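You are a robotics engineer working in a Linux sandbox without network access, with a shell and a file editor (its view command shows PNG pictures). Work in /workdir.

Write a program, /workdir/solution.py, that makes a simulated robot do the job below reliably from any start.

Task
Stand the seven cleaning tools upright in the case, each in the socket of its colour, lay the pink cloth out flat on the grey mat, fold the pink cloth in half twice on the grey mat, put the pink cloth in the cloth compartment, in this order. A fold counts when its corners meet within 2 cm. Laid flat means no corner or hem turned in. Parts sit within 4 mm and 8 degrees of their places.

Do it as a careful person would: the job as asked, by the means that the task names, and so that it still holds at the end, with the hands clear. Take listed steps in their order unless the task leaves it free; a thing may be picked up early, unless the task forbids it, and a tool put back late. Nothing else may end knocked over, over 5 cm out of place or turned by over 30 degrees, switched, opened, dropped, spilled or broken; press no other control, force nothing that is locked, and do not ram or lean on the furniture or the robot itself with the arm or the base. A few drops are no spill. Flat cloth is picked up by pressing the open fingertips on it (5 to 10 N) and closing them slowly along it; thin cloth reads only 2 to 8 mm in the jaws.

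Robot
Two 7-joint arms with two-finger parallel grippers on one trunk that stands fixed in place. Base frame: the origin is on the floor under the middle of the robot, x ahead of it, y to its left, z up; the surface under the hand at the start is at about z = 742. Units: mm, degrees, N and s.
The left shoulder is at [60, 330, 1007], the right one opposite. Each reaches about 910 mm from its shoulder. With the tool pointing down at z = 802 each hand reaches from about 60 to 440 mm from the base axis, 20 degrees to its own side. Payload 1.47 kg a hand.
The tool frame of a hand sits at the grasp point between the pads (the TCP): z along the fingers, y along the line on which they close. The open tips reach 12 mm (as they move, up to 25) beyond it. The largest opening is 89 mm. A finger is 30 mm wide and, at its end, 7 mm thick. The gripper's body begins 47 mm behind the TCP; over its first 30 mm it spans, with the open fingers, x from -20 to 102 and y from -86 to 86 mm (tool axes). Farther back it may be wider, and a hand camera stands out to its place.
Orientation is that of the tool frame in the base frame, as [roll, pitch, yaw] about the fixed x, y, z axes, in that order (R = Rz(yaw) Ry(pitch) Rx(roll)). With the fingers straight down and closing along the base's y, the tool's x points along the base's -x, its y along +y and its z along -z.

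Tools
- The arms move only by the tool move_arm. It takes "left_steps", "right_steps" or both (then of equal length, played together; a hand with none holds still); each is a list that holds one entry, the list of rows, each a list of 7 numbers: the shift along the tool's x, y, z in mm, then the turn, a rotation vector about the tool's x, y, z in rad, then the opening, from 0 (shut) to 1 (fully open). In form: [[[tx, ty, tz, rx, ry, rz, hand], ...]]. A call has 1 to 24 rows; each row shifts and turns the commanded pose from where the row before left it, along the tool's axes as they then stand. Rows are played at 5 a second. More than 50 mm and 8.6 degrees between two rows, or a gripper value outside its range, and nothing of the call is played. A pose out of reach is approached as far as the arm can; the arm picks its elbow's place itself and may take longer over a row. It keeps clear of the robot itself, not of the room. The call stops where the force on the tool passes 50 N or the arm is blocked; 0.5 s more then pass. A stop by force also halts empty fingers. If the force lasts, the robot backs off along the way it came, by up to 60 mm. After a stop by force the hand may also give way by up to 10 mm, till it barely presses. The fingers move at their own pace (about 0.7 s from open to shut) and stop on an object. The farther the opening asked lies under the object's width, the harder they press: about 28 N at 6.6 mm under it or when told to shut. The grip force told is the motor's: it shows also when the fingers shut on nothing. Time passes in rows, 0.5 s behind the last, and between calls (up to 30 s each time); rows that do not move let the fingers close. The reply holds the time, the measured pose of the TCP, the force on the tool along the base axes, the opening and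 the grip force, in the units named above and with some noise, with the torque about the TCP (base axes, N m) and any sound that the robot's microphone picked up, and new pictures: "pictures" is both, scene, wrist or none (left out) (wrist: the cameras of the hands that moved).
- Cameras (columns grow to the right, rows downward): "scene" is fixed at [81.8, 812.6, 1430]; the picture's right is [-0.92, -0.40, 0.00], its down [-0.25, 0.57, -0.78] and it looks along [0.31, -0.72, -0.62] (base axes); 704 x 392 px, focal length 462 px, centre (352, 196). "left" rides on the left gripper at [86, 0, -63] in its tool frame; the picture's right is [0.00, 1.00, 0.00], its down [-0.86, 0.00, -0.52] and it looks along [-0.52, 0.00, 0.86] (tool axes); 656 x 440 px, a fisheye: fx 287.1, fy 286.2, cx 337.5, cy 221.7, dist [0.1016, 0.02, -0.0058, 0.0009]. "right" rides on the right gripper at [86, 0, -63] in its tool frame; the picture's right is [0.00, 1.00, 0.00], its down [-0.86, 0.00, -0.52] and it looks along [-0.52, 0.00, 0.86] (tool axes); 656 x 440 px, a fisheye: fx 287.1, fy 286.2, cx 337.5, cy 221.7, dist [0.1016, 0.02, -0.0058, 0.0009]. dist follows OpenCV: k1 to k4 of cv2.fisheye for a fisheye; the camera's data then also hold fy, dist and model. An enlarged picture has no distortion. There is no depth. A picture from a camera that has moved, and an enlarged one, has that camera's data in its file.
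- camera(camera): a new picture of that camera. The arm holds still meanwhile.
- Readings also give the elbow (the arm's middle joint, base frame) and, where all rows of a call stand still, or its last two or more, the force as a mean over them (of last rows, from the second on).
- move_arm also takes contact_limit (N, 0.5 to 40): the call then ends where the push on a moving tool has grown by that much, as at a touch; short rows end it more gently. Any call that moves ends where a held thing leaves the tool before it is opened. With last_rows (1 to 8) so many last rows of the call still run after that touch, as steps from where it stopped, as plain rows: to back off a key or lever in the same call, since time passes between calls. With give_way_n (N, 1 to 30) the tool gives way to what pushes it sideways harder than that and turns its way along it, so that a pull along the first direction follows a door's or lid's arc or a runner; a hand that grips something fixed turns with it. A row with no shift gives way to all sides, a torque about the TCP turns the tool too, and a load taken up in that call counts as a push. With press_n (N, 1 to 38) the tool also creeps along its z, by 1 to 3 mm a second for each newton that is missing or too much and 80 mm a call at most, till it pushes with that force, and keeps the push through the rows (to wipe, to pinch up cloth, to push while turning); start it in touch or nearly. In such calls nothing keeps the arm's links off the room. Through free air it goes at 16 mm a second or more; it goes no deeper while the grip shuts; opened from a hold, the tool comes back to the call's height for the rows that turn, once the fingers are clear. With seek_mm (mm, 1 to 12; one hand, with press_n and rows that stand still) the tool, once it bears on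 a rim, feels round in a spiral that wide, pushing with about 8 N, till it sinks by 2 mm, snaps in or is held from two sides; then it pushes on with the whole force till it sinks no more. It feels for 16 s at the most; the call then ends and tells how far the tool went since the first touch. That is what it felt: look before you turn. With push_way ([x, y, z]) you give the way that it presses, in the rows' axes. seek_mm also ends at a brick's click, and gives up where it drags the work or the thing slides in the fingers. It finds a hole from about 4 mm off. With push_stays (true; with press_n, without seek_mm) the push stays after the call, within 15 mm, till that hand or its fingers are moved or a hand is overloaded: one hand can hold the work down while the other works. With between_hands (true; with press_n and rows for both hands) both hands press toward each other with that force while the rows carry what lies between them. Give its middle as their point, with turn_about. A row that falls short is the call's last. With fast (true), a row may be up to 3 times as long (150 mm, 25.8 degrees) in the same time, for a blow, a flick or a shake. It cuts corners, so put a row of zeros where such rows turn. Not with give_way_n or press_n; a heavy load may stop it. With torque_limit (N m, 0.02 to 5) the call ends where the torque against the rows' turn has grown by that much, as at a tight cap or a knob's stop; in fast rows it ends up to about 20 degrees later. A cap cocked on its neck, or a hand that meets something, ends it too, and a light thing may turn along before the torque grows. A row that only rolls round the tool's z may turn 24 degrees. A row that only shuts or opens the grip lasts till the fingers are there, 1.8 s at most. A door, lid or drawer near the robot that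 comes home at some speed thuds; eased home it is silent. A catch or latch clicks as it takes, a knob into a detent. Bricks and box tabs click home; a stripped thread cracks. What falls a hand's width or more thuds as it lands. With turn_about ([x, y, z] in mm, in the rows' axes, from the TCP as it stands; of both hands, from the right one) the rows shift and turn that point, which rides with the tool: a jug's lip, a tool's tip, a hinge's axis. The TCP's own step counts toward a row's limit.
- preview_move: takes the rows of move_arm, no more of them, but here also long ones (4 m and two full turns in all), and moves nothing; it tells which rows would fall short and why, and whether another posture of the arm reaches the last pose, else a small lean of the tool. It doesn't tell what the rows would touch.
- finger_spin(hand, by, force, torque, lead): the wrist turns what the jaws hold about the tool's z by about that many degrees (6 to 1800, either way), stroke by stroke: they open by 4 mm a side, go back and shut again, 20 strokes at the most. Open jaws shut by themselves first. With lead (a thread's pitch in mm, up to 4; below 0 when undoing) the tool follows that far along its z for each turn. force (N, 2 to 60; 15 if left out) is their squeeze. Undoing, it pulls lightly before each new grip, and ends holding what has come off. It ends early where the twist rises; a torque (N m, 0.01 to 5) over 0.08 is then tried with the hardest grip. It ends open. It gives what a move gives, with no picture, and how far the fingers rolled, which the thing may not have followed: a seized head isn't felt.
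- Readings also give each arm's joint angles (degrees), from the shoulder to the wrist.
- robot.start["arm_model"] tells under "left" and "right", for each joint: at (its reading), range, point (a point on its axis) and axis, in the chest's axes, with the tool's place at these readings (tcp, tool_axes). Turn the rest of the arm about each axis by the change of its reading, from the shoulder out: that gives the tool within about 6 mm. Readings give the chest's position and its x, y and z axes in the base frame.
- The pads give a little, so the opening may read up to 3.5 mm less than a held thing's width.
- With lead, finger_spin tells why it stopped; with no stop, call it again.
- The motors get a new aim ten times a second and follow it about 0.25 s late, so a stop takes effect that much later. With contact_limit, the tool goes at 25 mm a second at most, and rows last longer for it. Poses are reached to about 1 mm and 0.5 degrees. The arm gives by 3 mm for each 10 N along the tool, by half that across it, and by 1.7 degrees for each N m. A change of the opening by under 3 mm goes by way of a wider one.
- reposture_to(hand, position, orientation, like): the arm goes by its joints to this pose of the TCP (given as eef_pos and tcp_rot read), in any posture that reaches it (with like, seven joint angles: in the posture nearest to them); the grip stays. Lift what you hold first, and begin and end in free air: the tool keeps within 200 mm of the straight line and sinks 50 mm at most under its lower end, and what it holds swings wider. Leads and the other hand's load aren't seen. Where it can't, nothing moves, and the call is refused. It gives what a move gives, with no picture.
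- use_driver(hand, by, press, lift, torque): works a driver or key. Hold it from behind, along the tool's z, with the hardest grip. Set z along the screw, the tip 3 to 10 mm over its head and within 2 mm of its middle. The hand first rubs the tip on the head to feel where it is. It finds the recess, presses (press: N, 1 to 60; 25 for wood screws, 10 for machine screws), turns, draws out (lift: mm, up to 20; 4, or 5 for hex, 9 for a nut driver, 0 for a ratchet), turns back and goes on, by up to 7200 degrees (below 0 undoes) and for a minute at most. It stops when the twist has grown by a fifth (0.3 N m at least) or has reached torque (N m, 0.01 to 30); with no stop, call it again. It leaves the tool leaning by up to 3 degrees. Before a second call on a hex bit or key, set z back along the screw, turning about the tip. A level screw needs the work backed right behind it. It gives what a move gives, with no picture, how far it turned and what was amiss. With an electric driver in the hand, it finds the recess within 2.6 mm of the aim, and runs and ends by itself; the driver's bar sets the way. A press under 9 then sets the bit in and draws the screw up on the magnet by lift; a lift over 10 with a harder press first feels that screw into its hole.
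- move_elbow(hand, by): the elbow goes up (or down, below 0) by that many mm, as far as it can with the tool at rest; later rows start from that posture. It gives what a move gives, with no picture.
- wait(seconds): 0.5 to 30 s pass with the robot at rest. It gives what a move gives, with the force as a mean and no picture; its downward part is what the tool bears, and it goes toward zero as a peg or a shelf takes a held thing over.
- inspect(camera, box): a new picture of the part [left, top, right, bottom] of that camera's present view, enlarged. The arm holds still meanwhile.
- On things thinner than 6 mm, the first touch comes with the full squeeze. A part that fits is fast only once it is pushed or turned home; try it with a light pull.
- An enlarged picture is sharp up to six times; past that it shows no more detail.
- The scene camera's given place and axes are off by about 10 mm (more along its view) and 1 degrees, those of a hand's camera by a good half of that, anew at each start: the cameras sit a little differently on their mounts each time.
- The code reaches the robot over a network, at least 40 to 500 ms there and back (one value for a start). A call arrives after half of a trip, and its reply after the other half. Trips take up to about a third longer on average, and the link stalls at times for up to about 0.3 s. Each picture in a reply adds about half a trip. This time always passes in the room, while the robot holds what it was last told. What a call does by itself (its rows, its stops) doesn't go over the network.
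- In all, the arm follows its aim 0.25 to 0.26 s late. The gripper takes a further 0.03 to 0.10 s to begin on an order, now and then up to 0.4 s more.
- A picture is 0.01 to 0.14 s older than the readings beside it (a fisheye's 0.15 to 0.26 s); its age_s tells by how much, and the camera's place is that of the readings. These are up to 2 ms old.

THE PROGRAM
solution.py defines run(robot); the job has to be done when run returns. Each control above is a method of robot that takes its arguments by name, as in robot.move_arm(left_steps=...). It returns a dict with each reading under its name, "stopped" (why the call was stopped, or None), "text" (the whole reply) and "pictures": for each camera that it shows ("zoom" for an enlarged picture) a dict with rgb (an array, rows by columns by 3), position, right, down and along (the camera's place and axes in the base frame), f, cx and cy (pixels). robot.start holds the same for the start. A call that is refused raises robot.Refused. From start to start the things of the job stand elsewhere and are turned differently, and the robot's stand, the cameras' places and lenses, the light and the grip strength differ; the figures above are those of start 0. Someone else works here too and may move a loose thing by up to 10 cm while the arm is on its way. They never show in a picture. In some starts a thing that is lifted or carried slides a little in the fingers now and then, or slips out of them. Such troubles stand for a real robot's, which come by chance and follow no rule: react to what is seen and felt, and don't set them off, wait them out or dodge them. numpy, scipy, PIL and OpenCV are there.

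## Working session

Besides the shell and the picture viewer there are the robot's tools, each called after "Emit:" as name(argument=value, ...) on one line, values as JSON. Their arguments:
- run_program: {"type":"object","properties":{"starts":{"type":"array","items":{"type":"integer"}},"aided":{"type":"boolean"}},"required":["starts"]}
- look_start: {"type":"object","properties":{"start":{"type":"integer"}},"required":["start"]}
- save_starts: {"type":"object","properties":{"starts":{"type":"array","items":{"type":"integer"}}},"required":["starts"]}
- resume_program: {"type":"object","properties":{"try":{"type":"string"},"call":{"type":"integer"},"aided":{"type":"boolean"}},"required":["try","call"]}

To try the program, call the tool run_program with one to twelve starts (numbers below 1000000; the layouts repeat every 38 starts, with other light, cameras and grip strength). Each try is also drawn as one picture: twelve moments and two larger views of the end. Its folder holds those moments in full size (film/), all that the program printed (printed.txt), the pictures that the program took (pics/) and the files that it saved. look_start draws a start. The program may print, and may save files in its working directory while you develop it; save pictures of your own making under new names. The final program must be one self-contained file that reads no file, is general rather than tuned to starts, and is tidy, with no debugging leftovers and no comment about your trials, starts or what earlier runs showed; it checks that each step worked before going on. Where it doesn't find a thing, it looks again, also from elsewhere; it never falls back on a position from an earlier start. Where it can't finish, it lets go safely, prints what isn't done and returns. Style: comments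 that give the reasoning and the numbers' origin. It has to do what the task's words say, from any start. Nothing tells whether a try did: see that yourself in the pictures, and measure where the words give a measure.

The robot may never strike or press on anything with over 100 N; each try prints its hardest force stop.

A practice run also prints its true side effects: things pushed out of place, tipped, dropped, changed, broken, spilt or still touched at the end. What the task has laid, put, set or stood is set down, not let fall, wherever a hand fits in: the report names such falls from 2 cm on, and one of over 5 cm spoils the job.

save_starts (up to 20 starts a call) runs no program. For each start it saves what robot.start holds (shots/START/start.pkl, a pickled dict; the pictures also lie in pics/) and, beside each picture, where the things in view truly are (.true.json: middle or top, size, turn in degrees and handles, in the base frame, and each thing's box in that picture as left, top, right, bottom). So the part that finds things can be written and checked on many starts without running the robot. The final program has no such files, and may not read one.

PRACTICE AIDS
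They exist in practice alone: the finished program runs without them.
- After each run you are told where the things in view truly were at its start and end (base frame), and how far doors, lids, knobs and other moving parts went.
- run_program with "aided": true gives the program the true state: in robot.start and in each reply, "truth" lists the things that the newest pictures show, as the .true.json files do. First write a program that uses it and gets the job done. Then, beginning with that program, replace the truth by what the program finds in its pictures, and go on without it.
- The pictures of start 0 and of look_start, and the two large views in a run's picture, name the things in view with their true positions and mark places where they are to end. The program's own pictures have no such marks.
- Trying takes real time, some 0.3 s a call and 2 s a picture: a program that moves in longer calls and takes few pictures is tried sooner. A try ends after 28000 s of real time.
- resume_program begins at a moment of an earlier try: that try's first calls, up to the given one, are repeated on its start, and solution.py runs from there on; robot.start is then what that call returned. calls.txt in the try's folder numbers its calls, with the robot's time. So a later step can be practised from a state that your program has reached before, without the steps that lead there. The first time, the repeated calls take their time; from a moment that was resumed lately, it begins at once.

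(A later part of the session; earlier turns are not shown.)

```bash
cd /workdir && cat src/35_site.py src/50_clothsee.py
```

```text
# ------------------------------------------------------------------------------------------
# What stands where, and how much room a hand has among it
# ------------------------------------------------------------------------------------------
def finger_reach(gap):
    """How far the fingertips lie beyond the TCP; they swing back as they open."""
    return float(np.interp(gap, [0, 15, 30, 45, 60, 75, 89], [24.3, 25.2, 24.9, 23.4, 21, 17.2, 12.3]))


def corner_drop(tilt):
    """How far a fingertip's corner lies under its middle when the hand is tilted edgeways."""
    return 15 * abs(np.sin(np.radians(tilt)))


def hand_points(hand, gap):
    """Points on the outside of the hand, in the tool's axes, from boxes round its parts."""
    pad, end, knuckle = gap / 2, finger_reach(gap), 52 + 0.38 * gap
    finger = [(-15, 15, pad, pad + 7, end - 15, end), (-15, 15, pad, pad + 13, end - 52, end - 15),
              (-9, 9, pad, pad + 23, end - 52, end - 28), (-10, 10, pad, (pad + 23 + knuckle) / 2, end - 60, end - 45),
              (-10, 10, pad, knuckle, end - 85, end - 58)]
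    boxes = [(box, 5) for box in finger] + [((a, b, -d, -c, e, f), 5) for a, b, c, d, e, f in finger]
    x, y, z = hand.camera_at
    boxes += [((-27, 27, -52, 52, -90, -47), 9), ((-56, 45, -50, 50, -290, -75), 20),
              ((x - 14, x + 28, y - 15, y + 15, z - 34, z + 10), 9), ((30, x, -6, 6, -115, z - 15), 12)]
    points = []
    for box, pitch in boxes:
        low, high = np.array(box[::2], float), np.array(box[1::2], float)
        lines = [np.linspace(a, b, int((b - a) / pitch) + 2) for a, b in zip(low, high)]
        solid = np.stack(np.meshgrid(*lines), axis=-1).reshape(-1, 3)
        points.append(solid[np.any((solid == low) | (solid == high), axis=1)])
    return np.concatenate(points)


class Site:
    """The latest knowledge of the table."""

    def __init__(self, rig):
        self.rig = rig
        self.case = self.mat = None
        self.tools = {}

    def socket(self, kind):
        """The tool as it is to stand."""
        return Tool(kind, at_height(self.case.to_base(kind.socket), CASE_FLOOR), UP)

    def packed(self, kind):
        tool = self.tools.get(kind)
        return tool is not None and tool.upright and length(tool.foot - self.socket(kind).foot) < 4

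    def on_table(self, points, margin=0.0):
        local = self.mat.to_local(points)
        return np.all((local > TABLE_FROM_MAT[0] + margin) & (local < TABLE_FROM_MAT[1] - margin), axis=-1)

    def ground(self, points):
        """The height of what a thing would rest on at these places."""
        def within(local, size):
            return np.all(np.abs(local) < size / 2, axis=-1)

        in_case = self.case.to_local(points)
        return np.select([within(in_case - COMPARTMENT_AT, COMPARTMENT_SIZE), within(in_case, CASE_SIZE),
                          within(self.mat.to_local(points), MAT_SIZE)], [CASE_FLOOR, CASE_TOP, MAT_Z], TABLE_Z)

    def case_distance(self, points):
        local = self.case.to_local(points)
        hollow = np.abs(local - COMPARTMENT_AT).max(axis=1) - COMPARTMENT_SIZE / 2
        solid = outside(*(np.abs(local) - CASE_SIZE / 2).T, points[:, 2] - CASE_TOP)
        return np.maximum(solid, np.minimum(-hollow, points[:, 2] - CASE_FLOOR))

    def fixed_clearance(self, points):
        """The least distance of these points from the table, the wall and the case."""
        wall = TABLE_FROM_MAT[1, 0] - self.mat.to_local(points)[:, 0].max()
        return min(points[:, 2].min() - TABLE_Z, wall, self.case_distance(points).min())

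    def tool_clearance(self, points, ignore=None):
        return min((tool.distance(points).min() for tool in self.tools.values() if tool.kind is not ignore),
                   default=np.inf)

    def clearance(self, points):
        return min(self.fixed_clearance(points), self.tool_clearance(points))

    def travel(self, hand, goal, gap=None, load=()):
        """Up, across and down, high enough to pass everything by 15 mm, also with the points
        of a load. The way across curves round the shoulder, where the arm can't go."""
        start = hand.pose
        points = np.concatenate([hand_points(hand, max(hand.gap, gap or 0)), start.to_local(np.reshape(load, (-1, 3)))])
        for height in min(start.tcp[2], goal.tcp[2]) + np.arange(0, 190, 10):
            ends = [[hand.heading(pose.tcp), length((pose.tcp - hand.shoulder)[:2]), max(pose.tcp[2], height),
                     wrap(pose.yaw, hand.heading(pose.tcp)), *pose.lean] for pose in (start, goal)]
            path = [Pose(at_height(hand.shoulder[:2] + radius * toward(heading), z), yaw, np.array(lean))
                    for heading, radius, z, yaw, *lean in np.linspace(*ends, 31)]
            if all(self.clearance(pose.to_base(points)) > 15 for pose in path):
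                break
        self.rig.move(hand.to(path[0], stride=25))
        self.rig.move(*(hand.to(pose, gap) for pose in path[10::10]), hand.to(goal, stride=30))

    def look_down(self, hand, place, distance=400, slant=0):
        self.rig.move(hand.to(hand.view_pose(at_height(place, TABLE_Z), distance, slant), OPEN))
        self.rig.settle()
        return hand.look()

    def search(self, hand, spot, name):
        """Looks at the table from one place after another on this hand's side."""
        for x, y in ((540, 220), (680, 300), (440, 150), (600, 60), (600, 450)):
            view = self.look_down(hand, (x, 80 + y * hand.side))
            found = spot(view)
            if found:
                return found
        raise Setback(f"the {name} was not found")

    def balance_white(self, hand):
        """The table round the case is neutral, so its colour is that of the light and camera."""
        view = hand.look()
        points = at_height(self.case.middle + 230 * toward(np.arange(0, 360, 2)), TABLE_Z)
        colours = np.stack([view.sample(channel, points) for channel in cv2.split(view.picture["rgb"])], axis=1)
        colours = colours[view.shows(points) & (colours.max(axis=1) < 250)].astype(float)
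        if len(colours) > 10:
            light = colours[colours.min(axis=1) >= np.median(colours.min(axis=1))]
            hand.white = np.clip(np.median(light / light.mean(axis=1, keepdims=True), axis=0), 0.85, 1.15)

    def calibrate(self, hand, views, doubt):
        """The given camera poses are off by more than the sockets' play. Seen from several
        sides and distances, the rings fix both the camera's true mount and the case."""
        sightings = []
        for distance, slant, twist in views:
            field = socket_field(self.case)
            self.rig.move(hand.to(hand.view_pose(field.mean(axis=0), distance, slant, twist, above=8)))
            self.rig.settle()
            if not sightings:
                self.balance_white(hand)
            view = hand.look_closely(field)
            rings = ring_middles(view, self.case)
            if len(rings) >= 3:
                sightings.append((view.picture, list(rings), view.project(at_height(list(rings.values()), CASE_TOP))))
        if len(sightings) < len(views) - 1:
            raise Setback("the rings were not seen well enough to calibrate")
        mount, case, errors = fit_mount(sightings, self.case, doubt)
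        if errors.max() > 2:
            raise Setback("the views of the rings disagree")
        hand.mount = mount
        return case

    def survey(self):
        rig, left, right = self.rig, self.rig.left, self.rig.right
        rig.rest(right)
        rig.rest(left)
        self.case = self.search(left, spot_case, "case")
        self.case = self.calibrate(left, ((380, 0, 0), (280, 0, 90), (220, -20, 0), (280, 0, -90), (330, 20, -20)), 30)
        rig.rest(left)
        self.calibrate(right, ((440, 15, 0), (400, 15, 70), (340, 0, 0), (400, 15, -70)), 1)
        self.mat = self.search(right, spot_mat, "mat")
        rig.rest(right)

    def follow_case(self, view):
        """Updates the case from the rings in a picture; tells whether they were about there."""
        rings = ring_middles(view, self.case)
        while rings:
            local, seen = np.array([kind.socket for kind in rings], float), np.array(list(rings.values()))
            # One or two rings can only confirm the case's place and trim it a little.
            shift = np.clip((seen - self.case.to_base(local)).mean(axis=0), -3, 3)
            case = fit_frame(local, seen) if len(rings) > 2 else Frame(self.case.middle + shift, self.case.turn)
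            errors = length(case.to_base(local) - seen)
            if errors.max() < 0.8:
                packed = [kind for kind in KINDS if self.packed(kind)]
                self.case = case
                self.tools.update({kind: self.socket(kind) for kind in packed})
                return True
            del rings[list(rings)[np.argmax(errors)]]
        return False

    def spot_tool(self, kind, views, least=0.35):
        """The tool as it best explains these pictures: packed, standing or lying. Or None."""
        matches = [colour_match(view.rgb, kind) for view in views]

        def best_two(scores):
            """A true place looks right from two sides, even if it is hidden from others."""
            return np.tensordot([0.4, 0.6], np.sort(scores, axis=0)[-2:], 1)

        def rated(foot, axis, lowest=0.0):
            foot, axis = (array.reshape(-1, 3) for array in np.broadcast_arrays(foot, axis))
            if not len(foot):
                return 0, None
            scores = best_two([Tool(kind, foot, axis).likeness(*seen, lowest) for seen in zip(views, matches)])
            return scores.max(), Tool(kind, foot[np.argmax(scores)], axis[np.argmax(scores)])

        def coloured(points):
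            return points[best_two([view.sample(match, points) for view, match in zip(views, matches)]) > 0.5]

        places = level_grid(self.mat.to_base(TABLE_FROM_MAT.mean(axis=0)), 480, 0, 3.0).reshape(-1, 3)
        places = places[self.on_table(places, -30)]
        places[:, 2] = self.ground(places)
        level = at_height(toward(np.arange(0, 360, 12)), 0)
        low = 0.35 * kind.body      # under the label's white letters
        packed = rated(self.socket(kind).foot + level_grid(np.zeros(2), 2, 0, 2.0), UP, CASE_TOP - CASE_FLOOR)
        standing = rated(coloured(places + low * UP) - low * UP, UP)
        lying = rated(coloured(places + kind.radius * UP)[:, None] - low * level, level)
        # The more freedom a guess has, the better it has to fit.
        score, tool = max((1.5 * packed[0], self.socket(kind)), standing, (lying[0] - 0.1, lying[1]),
                          key=lambda entry: entry[0])
        return tool if score > least else None

    def find_tools(self):
        """Looks the table over until all the tools are found, from more places if need be."""
        hand, views = self.rig.left, []
        self.rig.rest(self.rig.right)
        self.rig.rest(hand)
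        for places in (((-20, 580), (-90, 430), (-20, 280), (-90, 130)), ((60, -40), (160, 250), (160, 500))):
            views += [self.look_down(hand, self.mat.to_base(place), slant=-12) for place in places]
            if not self.follow_case(min(views, key=lambda view: length(view.position[:2] - self.case.middle))):
                self.case = self.search(hand, spot_case, "case")
            found = {kind: self.spot_tool(kind, views) for kind in KINDS}
            self.tools = {kind: tool for kind, tool in found.items() if tool}
            if all(found.values()):
                return

    def check_neighbours(self, view, tool):
        """Makes sure that no other tool has been put near this one since the table was seen."""
        for kind, known in self.tools.items():
            if kind is not tool.kind and not self.packed(kind) and length(known.foot - tool.foot) < 220:
                seen = self.spot_tool(kind, [view, view], 0.7)
                if seen and seen.upright and length(seen.foot - known.foot) > 20 and refit_tool(view, seen):
                    raise Setback(f"the {kind.name} has been moved")


# ------------------------------------------------------------------------------------------
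# Seeing the cloth
# ------------------------------------------------------------------------------------------
CLOTH_HUE = 335.0
CLOTH_SIZE = 270.0
OUTLINE_PITCH = 0.5


def pinkness(rgb):
    """Above 0 on the cloth. Red exceeds green there by a fifth of their sum or more, in light
    and in shade; unlike on the red and the purple tool, blue lies between the two."""
    red, green, blue = cv2.split(rgb)
    excess = red - green
    return np.minimum.reduce([excess - 0.13 * (red + green) - 3,
                              4 * (blue - green - 0.06 * excess), 2 * (red - blue) + 0.3 * excess])


@dataclass
class Corner:
    """A sharp, jutting point of the cloth's outline."""
    at: np.ndarray
    sides: np.ndarray       # unit vectors along the outline, away from the point
    runs: np.ndarray        # how far the outline keeps straight along each of them
    blunt: float            # how far the outline stays behind the point where the sides meet

    @property
    def inward(self):
        return unit(self.sides.sum(axis=0))

    @property
    def angle(self):
        return np.degrees(np.arccos(np.clip(self.sides[0] @ self.sides[1], -1, 1)))

    @property
    def promise(self):
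        """From 0 to 1: how much this looks like one of the cloth's own corners, lying free.
        Those are sharp and square with straight hems, where a fold is rounded."""
        return (np.exp(-((self.angle - 88) / 22) ** 2 - (self.blunt / 1.2) ** 2)
                * np.sqrt(np.prod(np.clip(self.runs / 45, 0, 1))))


class Outline:
    """The cloth's outline, anticlockwise, as it falls on the level that the cloth lies on."""

    def __init__(self, points):
        self.points = points
        self.area = cv2.contourArea(points.astype(np.float32))
        self.middle = points.mean(axis=0)

    @classmethod
    def seen(cls, view, middle, half, z=MAT_Z):
        """The outline of the largest pink patch within half of middle, or None."""
        pitch = max(OUTLINE_PITCH, half / 600)
        grid = level_grid(middle, half, z, pitch)
        pink = view.resample(pinkness(cv2.GaussianBlur(view.rgb, (0, 0), 0.7)), grid) > 0
        contours, _ = cv2.findContours(pink.astype(np.uint8), cv2.RETR_EXTERNAL, cv2.CHAIN_APPROX_NONE)
        contour = max(contours, key=cv2.contourArea, default=None)
        if contour is None or cv2.contourArea(contour) * pitch ** 2 < 0.05 * CLOTH_SIZE ** 2:
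            return None
        if cv2.contourArea(contour, oriented=True) < 0:
            contour = contour[::-1]
        points = gaussian_filter1d(grid[contour[:, 0, 1], contour[:, 0, 0], :2], 1.0, axis=0, mode="wrap")
        way = np.r_[0, np.cumsum(length(np.diff(points, axis=0)))]
        even = np.arange(0, way[-1], OUTLINE_PITCH)
        return cls(np.stack([np.interp(even, way, column) for column in points.T], axis=1))

    def _stretch(self, index, start, stop):
        """The outline from start to stop mm beyond a point (negative: before it)."""
        steps = np.arange(start, stop, np.sign(stop - start) * OUTLINE_PITCH) / OUTLINE_PITCH
        return self.points[(index + np.rint(steps).astype(int)) % len(self.points)]

    @cached_property
    def corners(self):
        reach = int(5 / OUTLINE_PITCH)
        chords = (np.roll(self.points, -reach, axis=0) - self.points) @ [1, 1j]
        bend = np.degrees(np.angle(chords * np.roll(chords, reach).conj()))
        corners = []
        for index in np.flatnonzero((bend > 35) & (bend == maximum_filter1d(bend, 2 * reach, mode="wrap"))):
            anchors, sides, runs = [], [], []
            for way in (1, -1):
                near, far = self._stretch(index, 2.5 * way, 10 * way), self._stretch(index, 2.5 * way, 330 * way)
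                side = unit(near[-4:].mean(axis=0) - near[:4].mean(axis=0))
                # A hem may curve gently; it has ended where it has swerved by 30 degrees.
                swerved = unit(far[reach:] - far[:-reach]) @ side < np.cos(np.radians(30))
                anchors.append(near.mean(axis=0))
                sides.append(side)
                runs.append(5 + OUTLINE_PITCH * np.argmax(np.r_[swerved, True]))
            along = np.linalg.lstsq(np.c_[sides[0], -sides[1]], anchors[1] - anchors[0], rcond=None)[0]
            blunt = length(self._stretch(index, -4, 4) - (anchors[0] + along[0] * sides[0])).min()
            corners.append(Corner(self.points[index], np.array(sides), np.array(runs), blunt))
        return sorted(corners, key=lambda corner: -corner.promise)

    def far_hems(self, corner):
        """(point, inward, doubt) for places on the two hems that do not end in a corner from
        which the cloth was drawn out. It runs straight from there, so a fold points at that
        corner, while the line of such a hem passes it at the cloth's width."""
        for index in range(0, len(self.points), int(5 / OUTLINE_PITCH)):
            piece = self._stretch(index, -16, 16)
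            inward = toward(bearing(piece[-1] - piece[0]) + 90)
            offset = corner - self.points[index]
            sideways = np.sqrt(max(offset @ offset - CLOTH_SIZE ** 2, 0))
            off = np.degrees(np.arccos(unit(offset) @ inward) - np.arctan(sideways / CLOTH_SIZE))
            if length(offset) > CLOTH_SIZE - 20 and sideways < CLOTH_SIZE - 50:
                yield self.points[index], inward, abs(off) / 20 + np.ptp(piece @ inward) / 3 + sideways / 150

    @cached_property
    def quad(self):
        """The four corners in which lines along the sides of a flat or folded cloth meet:
        near right, far right, far left and near left."""
        box = cv2.boxPoints(cv2.minAreaRect(self.points.astype(np.float32)))
        quad = box[np.argsort([bearing(point - box.mean(axis=0)) for point in box])].astype(float)
        for _ in range(2):
            normals, distances = [], []
            for start, end in zip(quad, np.roll(quad, -1, axis=0)):
                side = Frame((start + end) / 2, bearing(end - start))
                along, inward = side.to_local(self.points).T
                near = (np.abs(along) < 0.4 * length(end - start)) & (inward < side.to_local(self.middle)[1] / 2)
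                slope, offset = np.polyfit(along[near], inward[near], 1) if near.sum() > 20 else (0, 0)
                normals.append(toward(side.turn + np.degrees(np.arctan(slope)) + 90))
                distances.append(normals[-1] @ side.to_base((0, offset)))
            quad = np.array([np.linalg.solve([normals[k - 1], normals[k]], [distances[k - 1], distances[k]])
                             for k in range(4)])
        return quad
```

```bash
cd /workdir && cat src/60_cloth.py; cat w/dev.py w/build.sh
```

```text
# ------------------------------------------------------------------------------------------
# Spreading, folding and stowing the cloth
# ------------------------------------------------------------------------------------------
PINCH_GAP = 38.0
BITE = 32.0         # one finger is set down this far inside the outline, the other outside
PINCH_DEPTH = BITE - PINCH_GAP / 2
PRESS = 7.0         # N
THINNEST = 0.7      # the fingers read under 0.3 mm on nothing and over 1 mm on cloth


def arm_clearance(poses):
    """The room between the two hands and wrists (55 mm in radius) at these poses."""
    shapes = []
    for hand, pose in poses.items():
        back = pose.to_local(hand.shoulder)
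        wrist = pose.to_base(at_height(WRIST_ASIDE * unit(back[:2]), -WRIST_BACK))
        forearm = wrist + 200 * unit(hand.shoulder + 200 * UP - wrist)
        links = np.r_[np.linspace(pose.to_base(-WRIST_BACK * UP), wrist, 4), np.linspace(wrist, forearm, 8)]
        shapes.append([(pose.to_base(hand_points(hand, PINCH_GAP)), 0), (links, 55)])
    return min(cKDTree(a).query(b)[0].min() - radius_a - radius_b
               for (a, radius_a), (b, radius_b) in itertools.product(*shapes))


class Folder:
    """Handles the cloth."""

    def __init__(self, site):
        self.site, self.rig = site, site.rig

    def over_mat(self, place, height):
        return at_height(self.site.mat.to_base(place), MAT_Z + height)

    def look(self, hand, aside=(0, 0)):
        middle = self.over_mat((0, 0), 0)
        self.rig.move(hand.to(hand.view_pose(self.over_mat(aside, 0), 420), OPEN))
        self.rig.settle()
        outline = Outline.seen(hand.look(), middle, 450)
        if outline is None:
            raise Setback("the cloth was not found")
        middle = (outline.points.min(axis=0) + outline.points.max(axis=0)) / 2
        points = at_height(outline.points + 12 * unit(outline.points - middle), MAT_Z)
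        return Outline.seen(hand.look_closely(points), middle, 240)

    def pinch_poses(self, hand, middle, closing):
        """(cost, pose) for each way round that the hand can set its fingers down about middle."""
        points = hand_points(hand, PINCH_GAP)
        for yaw in (closing - 90, closing + 90):
            for tilt in (0, 10, -10, 20, -20, 30, -30):
                pose = Pose.putting(TIP, at_height(middle, MAT_Z + corner_drop(tilt)), yaw, tilt * toward(yaw))
                if hand.reaches(pose) and hand.reaches(pose + 70 * UP) and self.site.clearance((pose + 4 * UP).to_base(points)) > 4:
                    yield abs(tilt) / 60 + (wrap(yaw - hand.heading(middle)) / 250) ** 2, pose
                    break

    def corner_poses(self, hand, corner):
        for off in (0, 40, -40):
            closing = bearing(corner.inward) + off
            middle = corner.at + PINCH_DEPTH / np.cos(np.radians(off)) * corner.inward
            for cost, pose in self.pinch_poses(hand, middle, closing):
                yield cost + abs(off) / 150, pose

    def aside(self, hand, pose):
        """The pose with the same fingertips in which a hand leans out of the other's way."""
        return hand.tip_pose(at_height(pose.to_base(TIP), MAT_Z + 20), pose.yaw, 28 * toward(-55 * hand.side))

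    def partners(self, outline, corner, anchor, anchor_pose, drawn):
        hand = self.rig.other(anchor)
        anchor_pose = self.aside(anchor, anchor_pose)
        options = []
        for other in outline.corners:
            if other.promise > 0.15 and -50 < length(other.at - corner) - CLOTH_SIZE < 20:
                options += [(cost - other.promise, pose) for cost, pose in self.corner_poses(hand, other)]
        if drawn:
            for point, inward, doubt in sorted(outline.far_hems(corner), key=lambda hem: hem[2])[:12]:
                options += [(1 + doubt + cost, pose)
                            for cost, pose in self.pinch_poses(hand, point + PINCH_DEPTH * inward, bearing(inward))]
        options.sort(key=lambda option: option[0])
        return next((option for option in options if arm_clearance({anchor: anchor_pose, hand: option[1]}) > 30), None)

    def pinch(self, poses, gap=PINCH_GAP):
        rig = self.rig

        def legs(rise=None, **options):
            return dict(item for hand, pose in poses.items()
                        for item in hand.to(None if rise is None else pose + rise * UP, **options).items())

        for hand, pose in poses.items():
            self.site.travel(hand, pose + 60 * UP, gap)
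        rig.move(legs(20, stride=20))
        rig.move(legs(2, stride=5), contact_limit=5)
        rig.move(legs(rows=4), legs(gap=0, rows=3), legs(rows=2), press_n=PRESS)
        rig.move(legs(10, stride=4), legs(30, stride=15))
        if any(hand.gap < THINNEST for hand in poses):
            raise Setback("the fingers did not catch the cloth")

    def draw_out(self, hand):
        side = hand.side
        trail = self.site.mat.turn - 40 * side
        yaw = wrap(trail, 0, 360)
        far = max(x for x in range(0, 401, 10) if length(self.site.mat.to_base(np.array([-150, 125 * side]) + x * toward(-40 * side)) - hand.shoulder[:2]) < 865)
        def at(along, height, lean):
            point = self.over_mat(np.array([-150, 125 * side]) + along * toward(-40 * side), height)
            return hand.tip_pose(point, yaw, lean * toward(trail))
        self.rig.move(hand.to(hand.tip_pose(at_height(hand.tip, MAT_Z + 200), hand.pose.yaw)),
                      hand.to(at(far / 2, 420, 0)), hand.to(at(far, 400, 0)), hand.to(rows=3))
        self.rig.move(hand.to(at(far - 80, 350, 0), stride=30), hand.to(at(20, 45, 25), stride=35), hand.to(at(0, 20, 25), stride=20))

    def lay(self, yaws):
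        rig, mat = self.rig, self.site.mat
        left, right = (mat.to_local(hand.tip) for hand in rig.hands)
        start = np.r_[(left + right) / 2, bearing(left - right), length(left - right), [hand.pose.yaw for hand in rig.hands]]

        def legs(state, height, lean=0, **options):
            x, y, across, width, *turned = state
            leg = {}
            for hand, yaw in zip(rig.hands, turned):
                point = self.over_mat(np.array([x, y]) + hand.side * width / 2 * toward(across), height)
                leg |= hand.to(hand.tip_pose(point, yaw, np.array([lean, -20 * hand.side])), **options)
            return leg

        high = CLOTH_SIZE + 20
        end = np.r_[30, 0, 90, start[3] - 15, yaws]
        rig.move(*(legs(start + share * (end - start), height) for share, height in ((0.1, 130), (0.4, 220), (0.7, 270), (1, high))))
        end[3] = 1.5 * CLOTH_SIZE
        if not rig.move(legs(end, high, stride=3), contact_limit=2):
            raise Slipped("the cloth did not come taut")
        width = length(rig.left.tip - rig.right.tip) - 8
        log('taut', start[3], width, [h.gap for h in rig.hands])
        def at(x):
            return np.r_[x, 0, 90, width, yaws]
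        far = max(x for x in range(0, 201, 10) if all(
            length(mat.to_base((x, hand.side * width / 2)) - hand.shoulder[:2]) < 865 for hand in rig.hands))
        rig.move(legs(at(30), high), legs(at(far), high - 20, stride=35), legs(at(far), high - 20, rows=3))
        rig.move(legs(at(far - 90), CLOTH_SIZE - 55, stride=25), legs(at(-100), 40, 20, stride=30), legs(at(-135), 14, 20, stride=15))
        return width

    def release(self, *hands):
        rig = self.rig
        rig.move(dict(item for hand in hands for item in hand.to(gap=40, rows=3).items()))
        rig.move(dict(item for hand in hands for item in hand.to(hand.pose + np.array([-25, 15 * hand.side, 20]), stride=10).items()),
                 dict(item for hand in hands for item in hand.to(hand.pose + np.array([-25, 15 * hand.side, 130])).items()))

    def spread(self):
        rig = self.rig
        rig.rest(rig.left)
        outline = self.look(rig.right)
        corners = [corner for corner in outline.corners if corner.promise > 0.6]
        if len(corners) == 4 and outline.area > 0.9 * CLOTH_SIZE ** 2:
            return True
        options = []
        for corner, hand in itertools.product(outline.corners[:4], rig.hands):
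            for cost, pose in self.corner_poses(hand, corner):
                partner = corner.promise > 0.15 and self.partners(outline, corner.at, hand, pose, False)
                cost += -corner.promise + (partner[0] - 1 if partner else 0.3 * (hand is rig.right))
                options.append((cost, hand, pose, partner))
        cost, anchor, pose, partner = min(options, key=lambda option: option[0])
        log('anchor', anchor.name, cost, pose.to_base(TIP), pose.lean, partner and partner[0])
        other = rig.other(anchor)
        rig.rest(other)
        self.pinch({anchor: pose})
        if not partner:
            self.draw_out(anchor)
        for _ in range(3):
            rig.move(anchor.to(self.aside(anchor, anchor.pose)))
            if not partner:
                outline = self.look(other, (30, -50 * anchor.side))
                corner = anchor.tip[:2] + 20 * unit(anchor.tip[:2] - outline.middle)
                partner = self.partners(outline, corner, anchor, anchor.pose, True)
                log('partner', partner and (partner[0], partner[1].to_base(TIP), partner[1].lean))
            if not partner:
                break
            self.pinch({other: partner[1]})
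            width = self.lay([0, 0])
            if partner[0] < 1 and width < CLOTH_SIZE - 10:
                self.release(anchor, other)
                return False
            self.release(other)
            partner = None
        self.release(anchor)
        return False

    def fold_once(self, outline, depth=7, gap=30):
        rig, quad = self.rig, outline.quad
        ends = {rig.left: quad[[3, 2]], rig.right: quad[[0, 1]]}
        way = bearing(quad[1] + quad[2] - quad[0] - quad[3])
        poses = {}
        for hand, (start, end) in ends.items():
            closing = way - 45 * hand.side
            poses[hand] = min(self.pinch_poses(hand, start + depth * toward(closing), closing), key=lambda option: option[0])[1]
        self.pinch(poses, gap)

        def legs(share, height, **options):
            leg = {}
            for hand, (start, end) in ends.items():
                point = start + share * (end - start) + 7 * toward(way - 90 * hand.side) + (5 - 8 * share) * toward(way)
                leg |= hand.to(hand.tip_pose(at_height(point, MAT_Z + height), poses[hand].yaw + 45 * hand.side * min(1, 2 * share)), **options)
            return leg

        rig.move(*(legs(share, height, stride=22) for share, height in ((0.1, 55), (0.3, 95), (0.5, 108), (0.7, 85), (0.9, 38))),
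                 legs(1, 10, stride=10))
        log('held', ctruth().tolist(), [h.tip for h in rig.hands])
        rig.move(legs(1, 10, gap=30, rows=3))
        rig.move(legs(1.1, 20, stride=10), legs(1.1, 100))

    def fold_again(self, outline, depth=10, gap=36):
        rig, quad, hand = self.rig, outline.quad, self.rig.right
        start, end = quad[:2].mean(axis=0), quad[2:].mean(axis=0)
        way = bearing(end - start)
        pose = min(self.pinch_poses(hand, start + depth * toward(way), way), key=lambda option: option[0])[1]
        self.pinch({hand: pose}, gap)

        def leg(share, height, **options):
            point = start + share * (end - start) + (5 - 10 * share) * toward(way)
            return hand.to(hand.tip_pose(at_height(point, MAT_Z + height), pose.yaw, -25 * min(share, 1) * toward(way)), **options)

        rig.move(*(leg(share, height, stride=22) for share, height in ((0.1, 55), (0.3, 95), (0.5, 108))))
        rig.robot.camera(camera='left')
        rig.move(*(leg(share, height, stride=22) for share, height in ((0.7, 85), (0.9, 42))), leg(1, 16, stride=10))
        tipshot(hand); log('held', ctruth().tolist(), hand.tip)
        rig.move(leg(1, 16, gap=30, rows=3))
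        rig.move(leg(1.1, 26, stride=10), leg(1.1, 110))

    def stow(self, outline, depth=10, gap=36):
        rig, site, quad, hand = self.rig, self.site, outline.quad, self.rig.left
        start, end = quad[2:].mean(axis=0), quad[:2].mean(axis=0)
        way, size = bearing(end - start), length(end - start)
        pose = min(self.pinch_poses(hand, start + depth * toward(way), way), key=lambda option: option[0])[1]
        middle = site.case.to_base(COMPARTMENT_AT)
        options = []
        for trail in site.case.turn + np.arange(0, 360, 90):
            yaw = pose.yaw + trail - way
            path = [hand.tip_pose(at_height(middle + along * toward(trail), CASE_FLOOR + height), yaw)
                    for along, height in ((size / 2, size + 30), (size / 2, size), (size / 2 - 30, size - 20), (15 - size / 2, 30), (5 - size / 2, 14))]
            room = min(site.clearance(pose.to_base(hand_points(hand, 30))) for pose in path)
            options.append((min(room, 8) - length(path[-1].lean) / 20 - abs(wrap(yaw - hand.heading(middle))) / 60, trail, path))
        log('stow', [o[:2] for o in options])
        _, trail, path = max(options, key=lambda option: option[0])
        rig.rest(rig.right)
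        self.pinch({hand: pose}, gap)
        rig.move(hand.to(hand.tip_pose(at_height((start + end) / 2, MAT_Z + size), pose.yaw), stride=20),
                 hand.to(hand.tip_pose(at_height((start + end) / 2, 1040), pose.yaw), stride=25))
        rig.robot.camera(camera='right')
        rig.move(hand.to(hand.tip_pose(at_height(path[0].to_base(TIP), 1040), path[0].yaw), stride=25), hand.to(path[0], stride=25), hand.to(rows=3))
        rig.move(*(hand.to(pose, stride=15) for pose in path[1:]))
        rig.move(hand.to(gap=30, rows=3))
        rig.move(hand.to(hand.pose + 40 * UP, stride=10), hand.to(hand.pose + 130 * UP))

    def let_go(self):
        rig = self.rig
        for hand in sorted(rig.hands, key=lambda hand: THINNEST < hand.gap < 15):
            if THINNEST < hand.gap < 15 and hand.tip[2] > MAT_Z + 40:
                if THINNEST < rig.other(hand).gap < 15:
                    self.release(rig.other(hand)); rig.rest(rig.other(hand))
                self.draw_out(hand)
            if hand.asked_gap < 30:
                self.release(hand)
            rig.rest(hand)


# ---- development hooks (not part of the final program)
import builtins, time as _time, traceback, pickle, json as _json
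np.set_printoptions(precision=1, suppress=True, linewidth=250)
_log = open('log.txt', 'w'); TRUTH = {}; _N = [0]; _T0 = _time.time(); _SIM=[0]
def log(*a): builtins.print('[%d %.0fs]' % (_N[0], _SIM[0]), *[round(float(v),2) if isinstance(v,(float,np.floating)) else v for v in a], file=_log, flush=True)
def print(*a, **k): log('PRINT', *a)
class Spy:
    def __init__(s, robot):
        s._r = robot; s.Refused = robot.Refused; s.start = dict(robot.start); s._note(robot.start)
        if s.start.get('time_s') != 0.0:
            s.start = dict(s.wait(seconds=0.5)); s.start['pictures'] = {c: s.camera(camera=c)['pictures'][c] for c in ('left', 'right')}
    def _note(s, r):
        for t in r.get('truth') or []: TRUTH[t['name']] = t
        _SIM[0] = r.get('time_s', _SIM[0])
    def __getattr__(s, name):
        def call(**kw):
            t = _time.time(); r = getattr(s._r, name)(**kw); _N[0] += 1; s._note(r)
            if name in ('move_arm', 'reposture_to', 'move_elbow'):
                hs = [h for h in ('left', 'right') if h + '_steps' in kw or kw.get('hand') == h]
                log('  .', name[-5:], len(kw.get(hs[0] + '_steps', [[]])[0]), {k: v for k, v in kw.items() if 'steps' not in k and name == 'move_arm'} or '', '%.0fr' % (_time.time() - t),
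                    *['%s %s F%s g%.1f/%.0f J%s' % (h[0].upper(), np.array(r[h + '_eef_pos']), np.array(r[h + '_force']), r[h + '_finger_gap'], r[h + '_grasp_force'], np.round(r[h + '_joint angles']).astype(int)) for h in hs], r['text'].split('time_s')[0].strip()[:260].replace('\n', ' '), (r['stopped'] or '')[:110])
            return r
        return call
def ctruth():
    t = TRUTH.get('pink cloth'); return np.array(t['own_corners']) if t else np.zeros((0, 3))
_seen = Outline.seen.__func__
def _seen2(cls, view, middle, half, z=MAT_Z):
    o = _seen(cls, view, middle, half, z); pitch = half / 250
    if half > 400: return o
    im = view.resample(view.rgb, level_grid(middle, half, z, pitch)); im = np.ascontiguousarray((255 * (im / 255) ** .75).astype('u1').transpose(1, 0, 2)[::-1, ::-1, ::-1])
    px = lambda p: tuple(np.rint(250 - (np.array(p)[:2] - middle[:2])[::-1] / pitch).astype(int).tolist())
    for i, c in enumerate(ctruth()):
        p = px(view.on_level(view.project(c), z)); cv2.circle(im, p, 7, (0, 255, 255), 1); cv2.putText(im, str(i), (p[0] - 20, p[1] + 5), 0, .55, (0, 255, 255), 1)
    for c in (o.corners if o else []):
        if c.promise > .03: cv2.circle(im, px(c.at), 2, (0, 255, 0), -1); cv2.putText(im, '%d' % (100 * c.promise), px(c.at - 10 * pitch * c.inward), 0, .55, (0, 255, 0), 1)
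    cv2.imwrite('%s%04d.png' % ('o' if half > 150 else 'c', _N[0]), im)
    pickle.dump(dict(pic={k: v for k, v in view.picture.items() if k != 'rgb'}, png=cv2.imencode('.png', view.picture['rgb'])[1], position=view.position, axes=view.axes, middle=middle, half=half, z=z, truth=ctruth(), open=TRUTH.get('pink cloth', {}).get('lies_open')), open('o%04d.pkl' % _N[0], 'wb'))
    if half > 150: log('outline area', o and o.area / CLOTH_SIZE ** 2, 'open', TRUTH.get('pink cloth', {}).get('lies_open'), 'top', TRUTH.get('pink cloth', {}).get('top_z'), 'truth', ctruth().astype(int).tolist())
    return o
Outline.seen = classmethod(_seen2)
_fit_mount = fit_mount
def fit_mount(s, c, d):
    r = _fit_mount(s, c, d); log('mount', np.round(r[0], 2).tolist(), r[1].middle, r[1].turn, 'err', np.round(r[2], 2).tolist(), [len(x[1]) for x in s]); return r
def _hook(obj, name, after):
    f = getattr(obj, name) if not isinstance(obj, dict) else obj[name]
    def g(*a, **k):
        r = f(*a, **k); after(r, *a, **k); return r
    if isinstance(obj, dict): obj[name] = g
    else: setattr(obj, name, g)
def terr(t): return None if t is None else str((t.at(t.kind.height / 2) - TRUTH[t.kind.name]["centre"]) if t.kind.name in TRUTH else t.foot) + ("" if t.upright else "LYING" + str(t.axis))
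_hook(Site, 'spot_tool', lambda r, s, k, v, *a: a or log('  spot', k.name, len(v), terr(r)))
_hook(Site, 'follow_case', lambda r, s, v: log('  case', r, len(ring_middles(v, s.case)), s.case.middle, s.case.turn))
_hook(globals(), 'refit_tool', lambda r, v, t: log('  refit', t.kind.name, r and r.foot - t.foot, terr(r)))
_hook(globals(), 'refit_held', lambda r, v, t, p: log('  held', t.kind.name, r and (r.foot - t.foot) @ p.axes))
_hook(Packer, 'choose_grip', lambda g, s, t: None)

def _pre(obj, name, before):
    f = getattr(obj, name)
    def g(*a, **k): before(*a, **k); return f(*a, **k)
    setattr(obj, name, g)
_pre(Packer, 'take', lambda s, g, p: log('grip', g.kind.name, g.hand.name[0], g.tilt))
def shot(v, tag='t'): cv2.imwrite('%s%04d.png' % (tag, _N[0]), np.asarray(v.picture['rgb'])[..., ::-1])
def tipshot(hand): hand.rig.settle(); shot(hand.look_closely(hand.pose.to_base(TIP + np.array([[0, -55, -30], [30, 75, 45]]))))
def _after_pinch(r, s, poses, *a, **k):
    for h in poses:
        tipshot(h); log('pinched', h.name, h.gap, 'nearest corner (tool axes from tip)', min((h.pose.to_local(c) - TIP for c in ctruth()), key=length, default=None))
_hook(Folder, 'pinch', _after_pinch)
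#!/bin/bash
# build.sh            -> final solution.py ; build.sh dev [files] -> with logging hooks
cd /workdir; cat src/*.py > w/sol.py
if [ -z "$1" ]; then cp w/sol.py solution.py; else shift; cat w/sol.py w/dev.py "$@" > solution.py; fi
python3 -m py_compile solution.py
```

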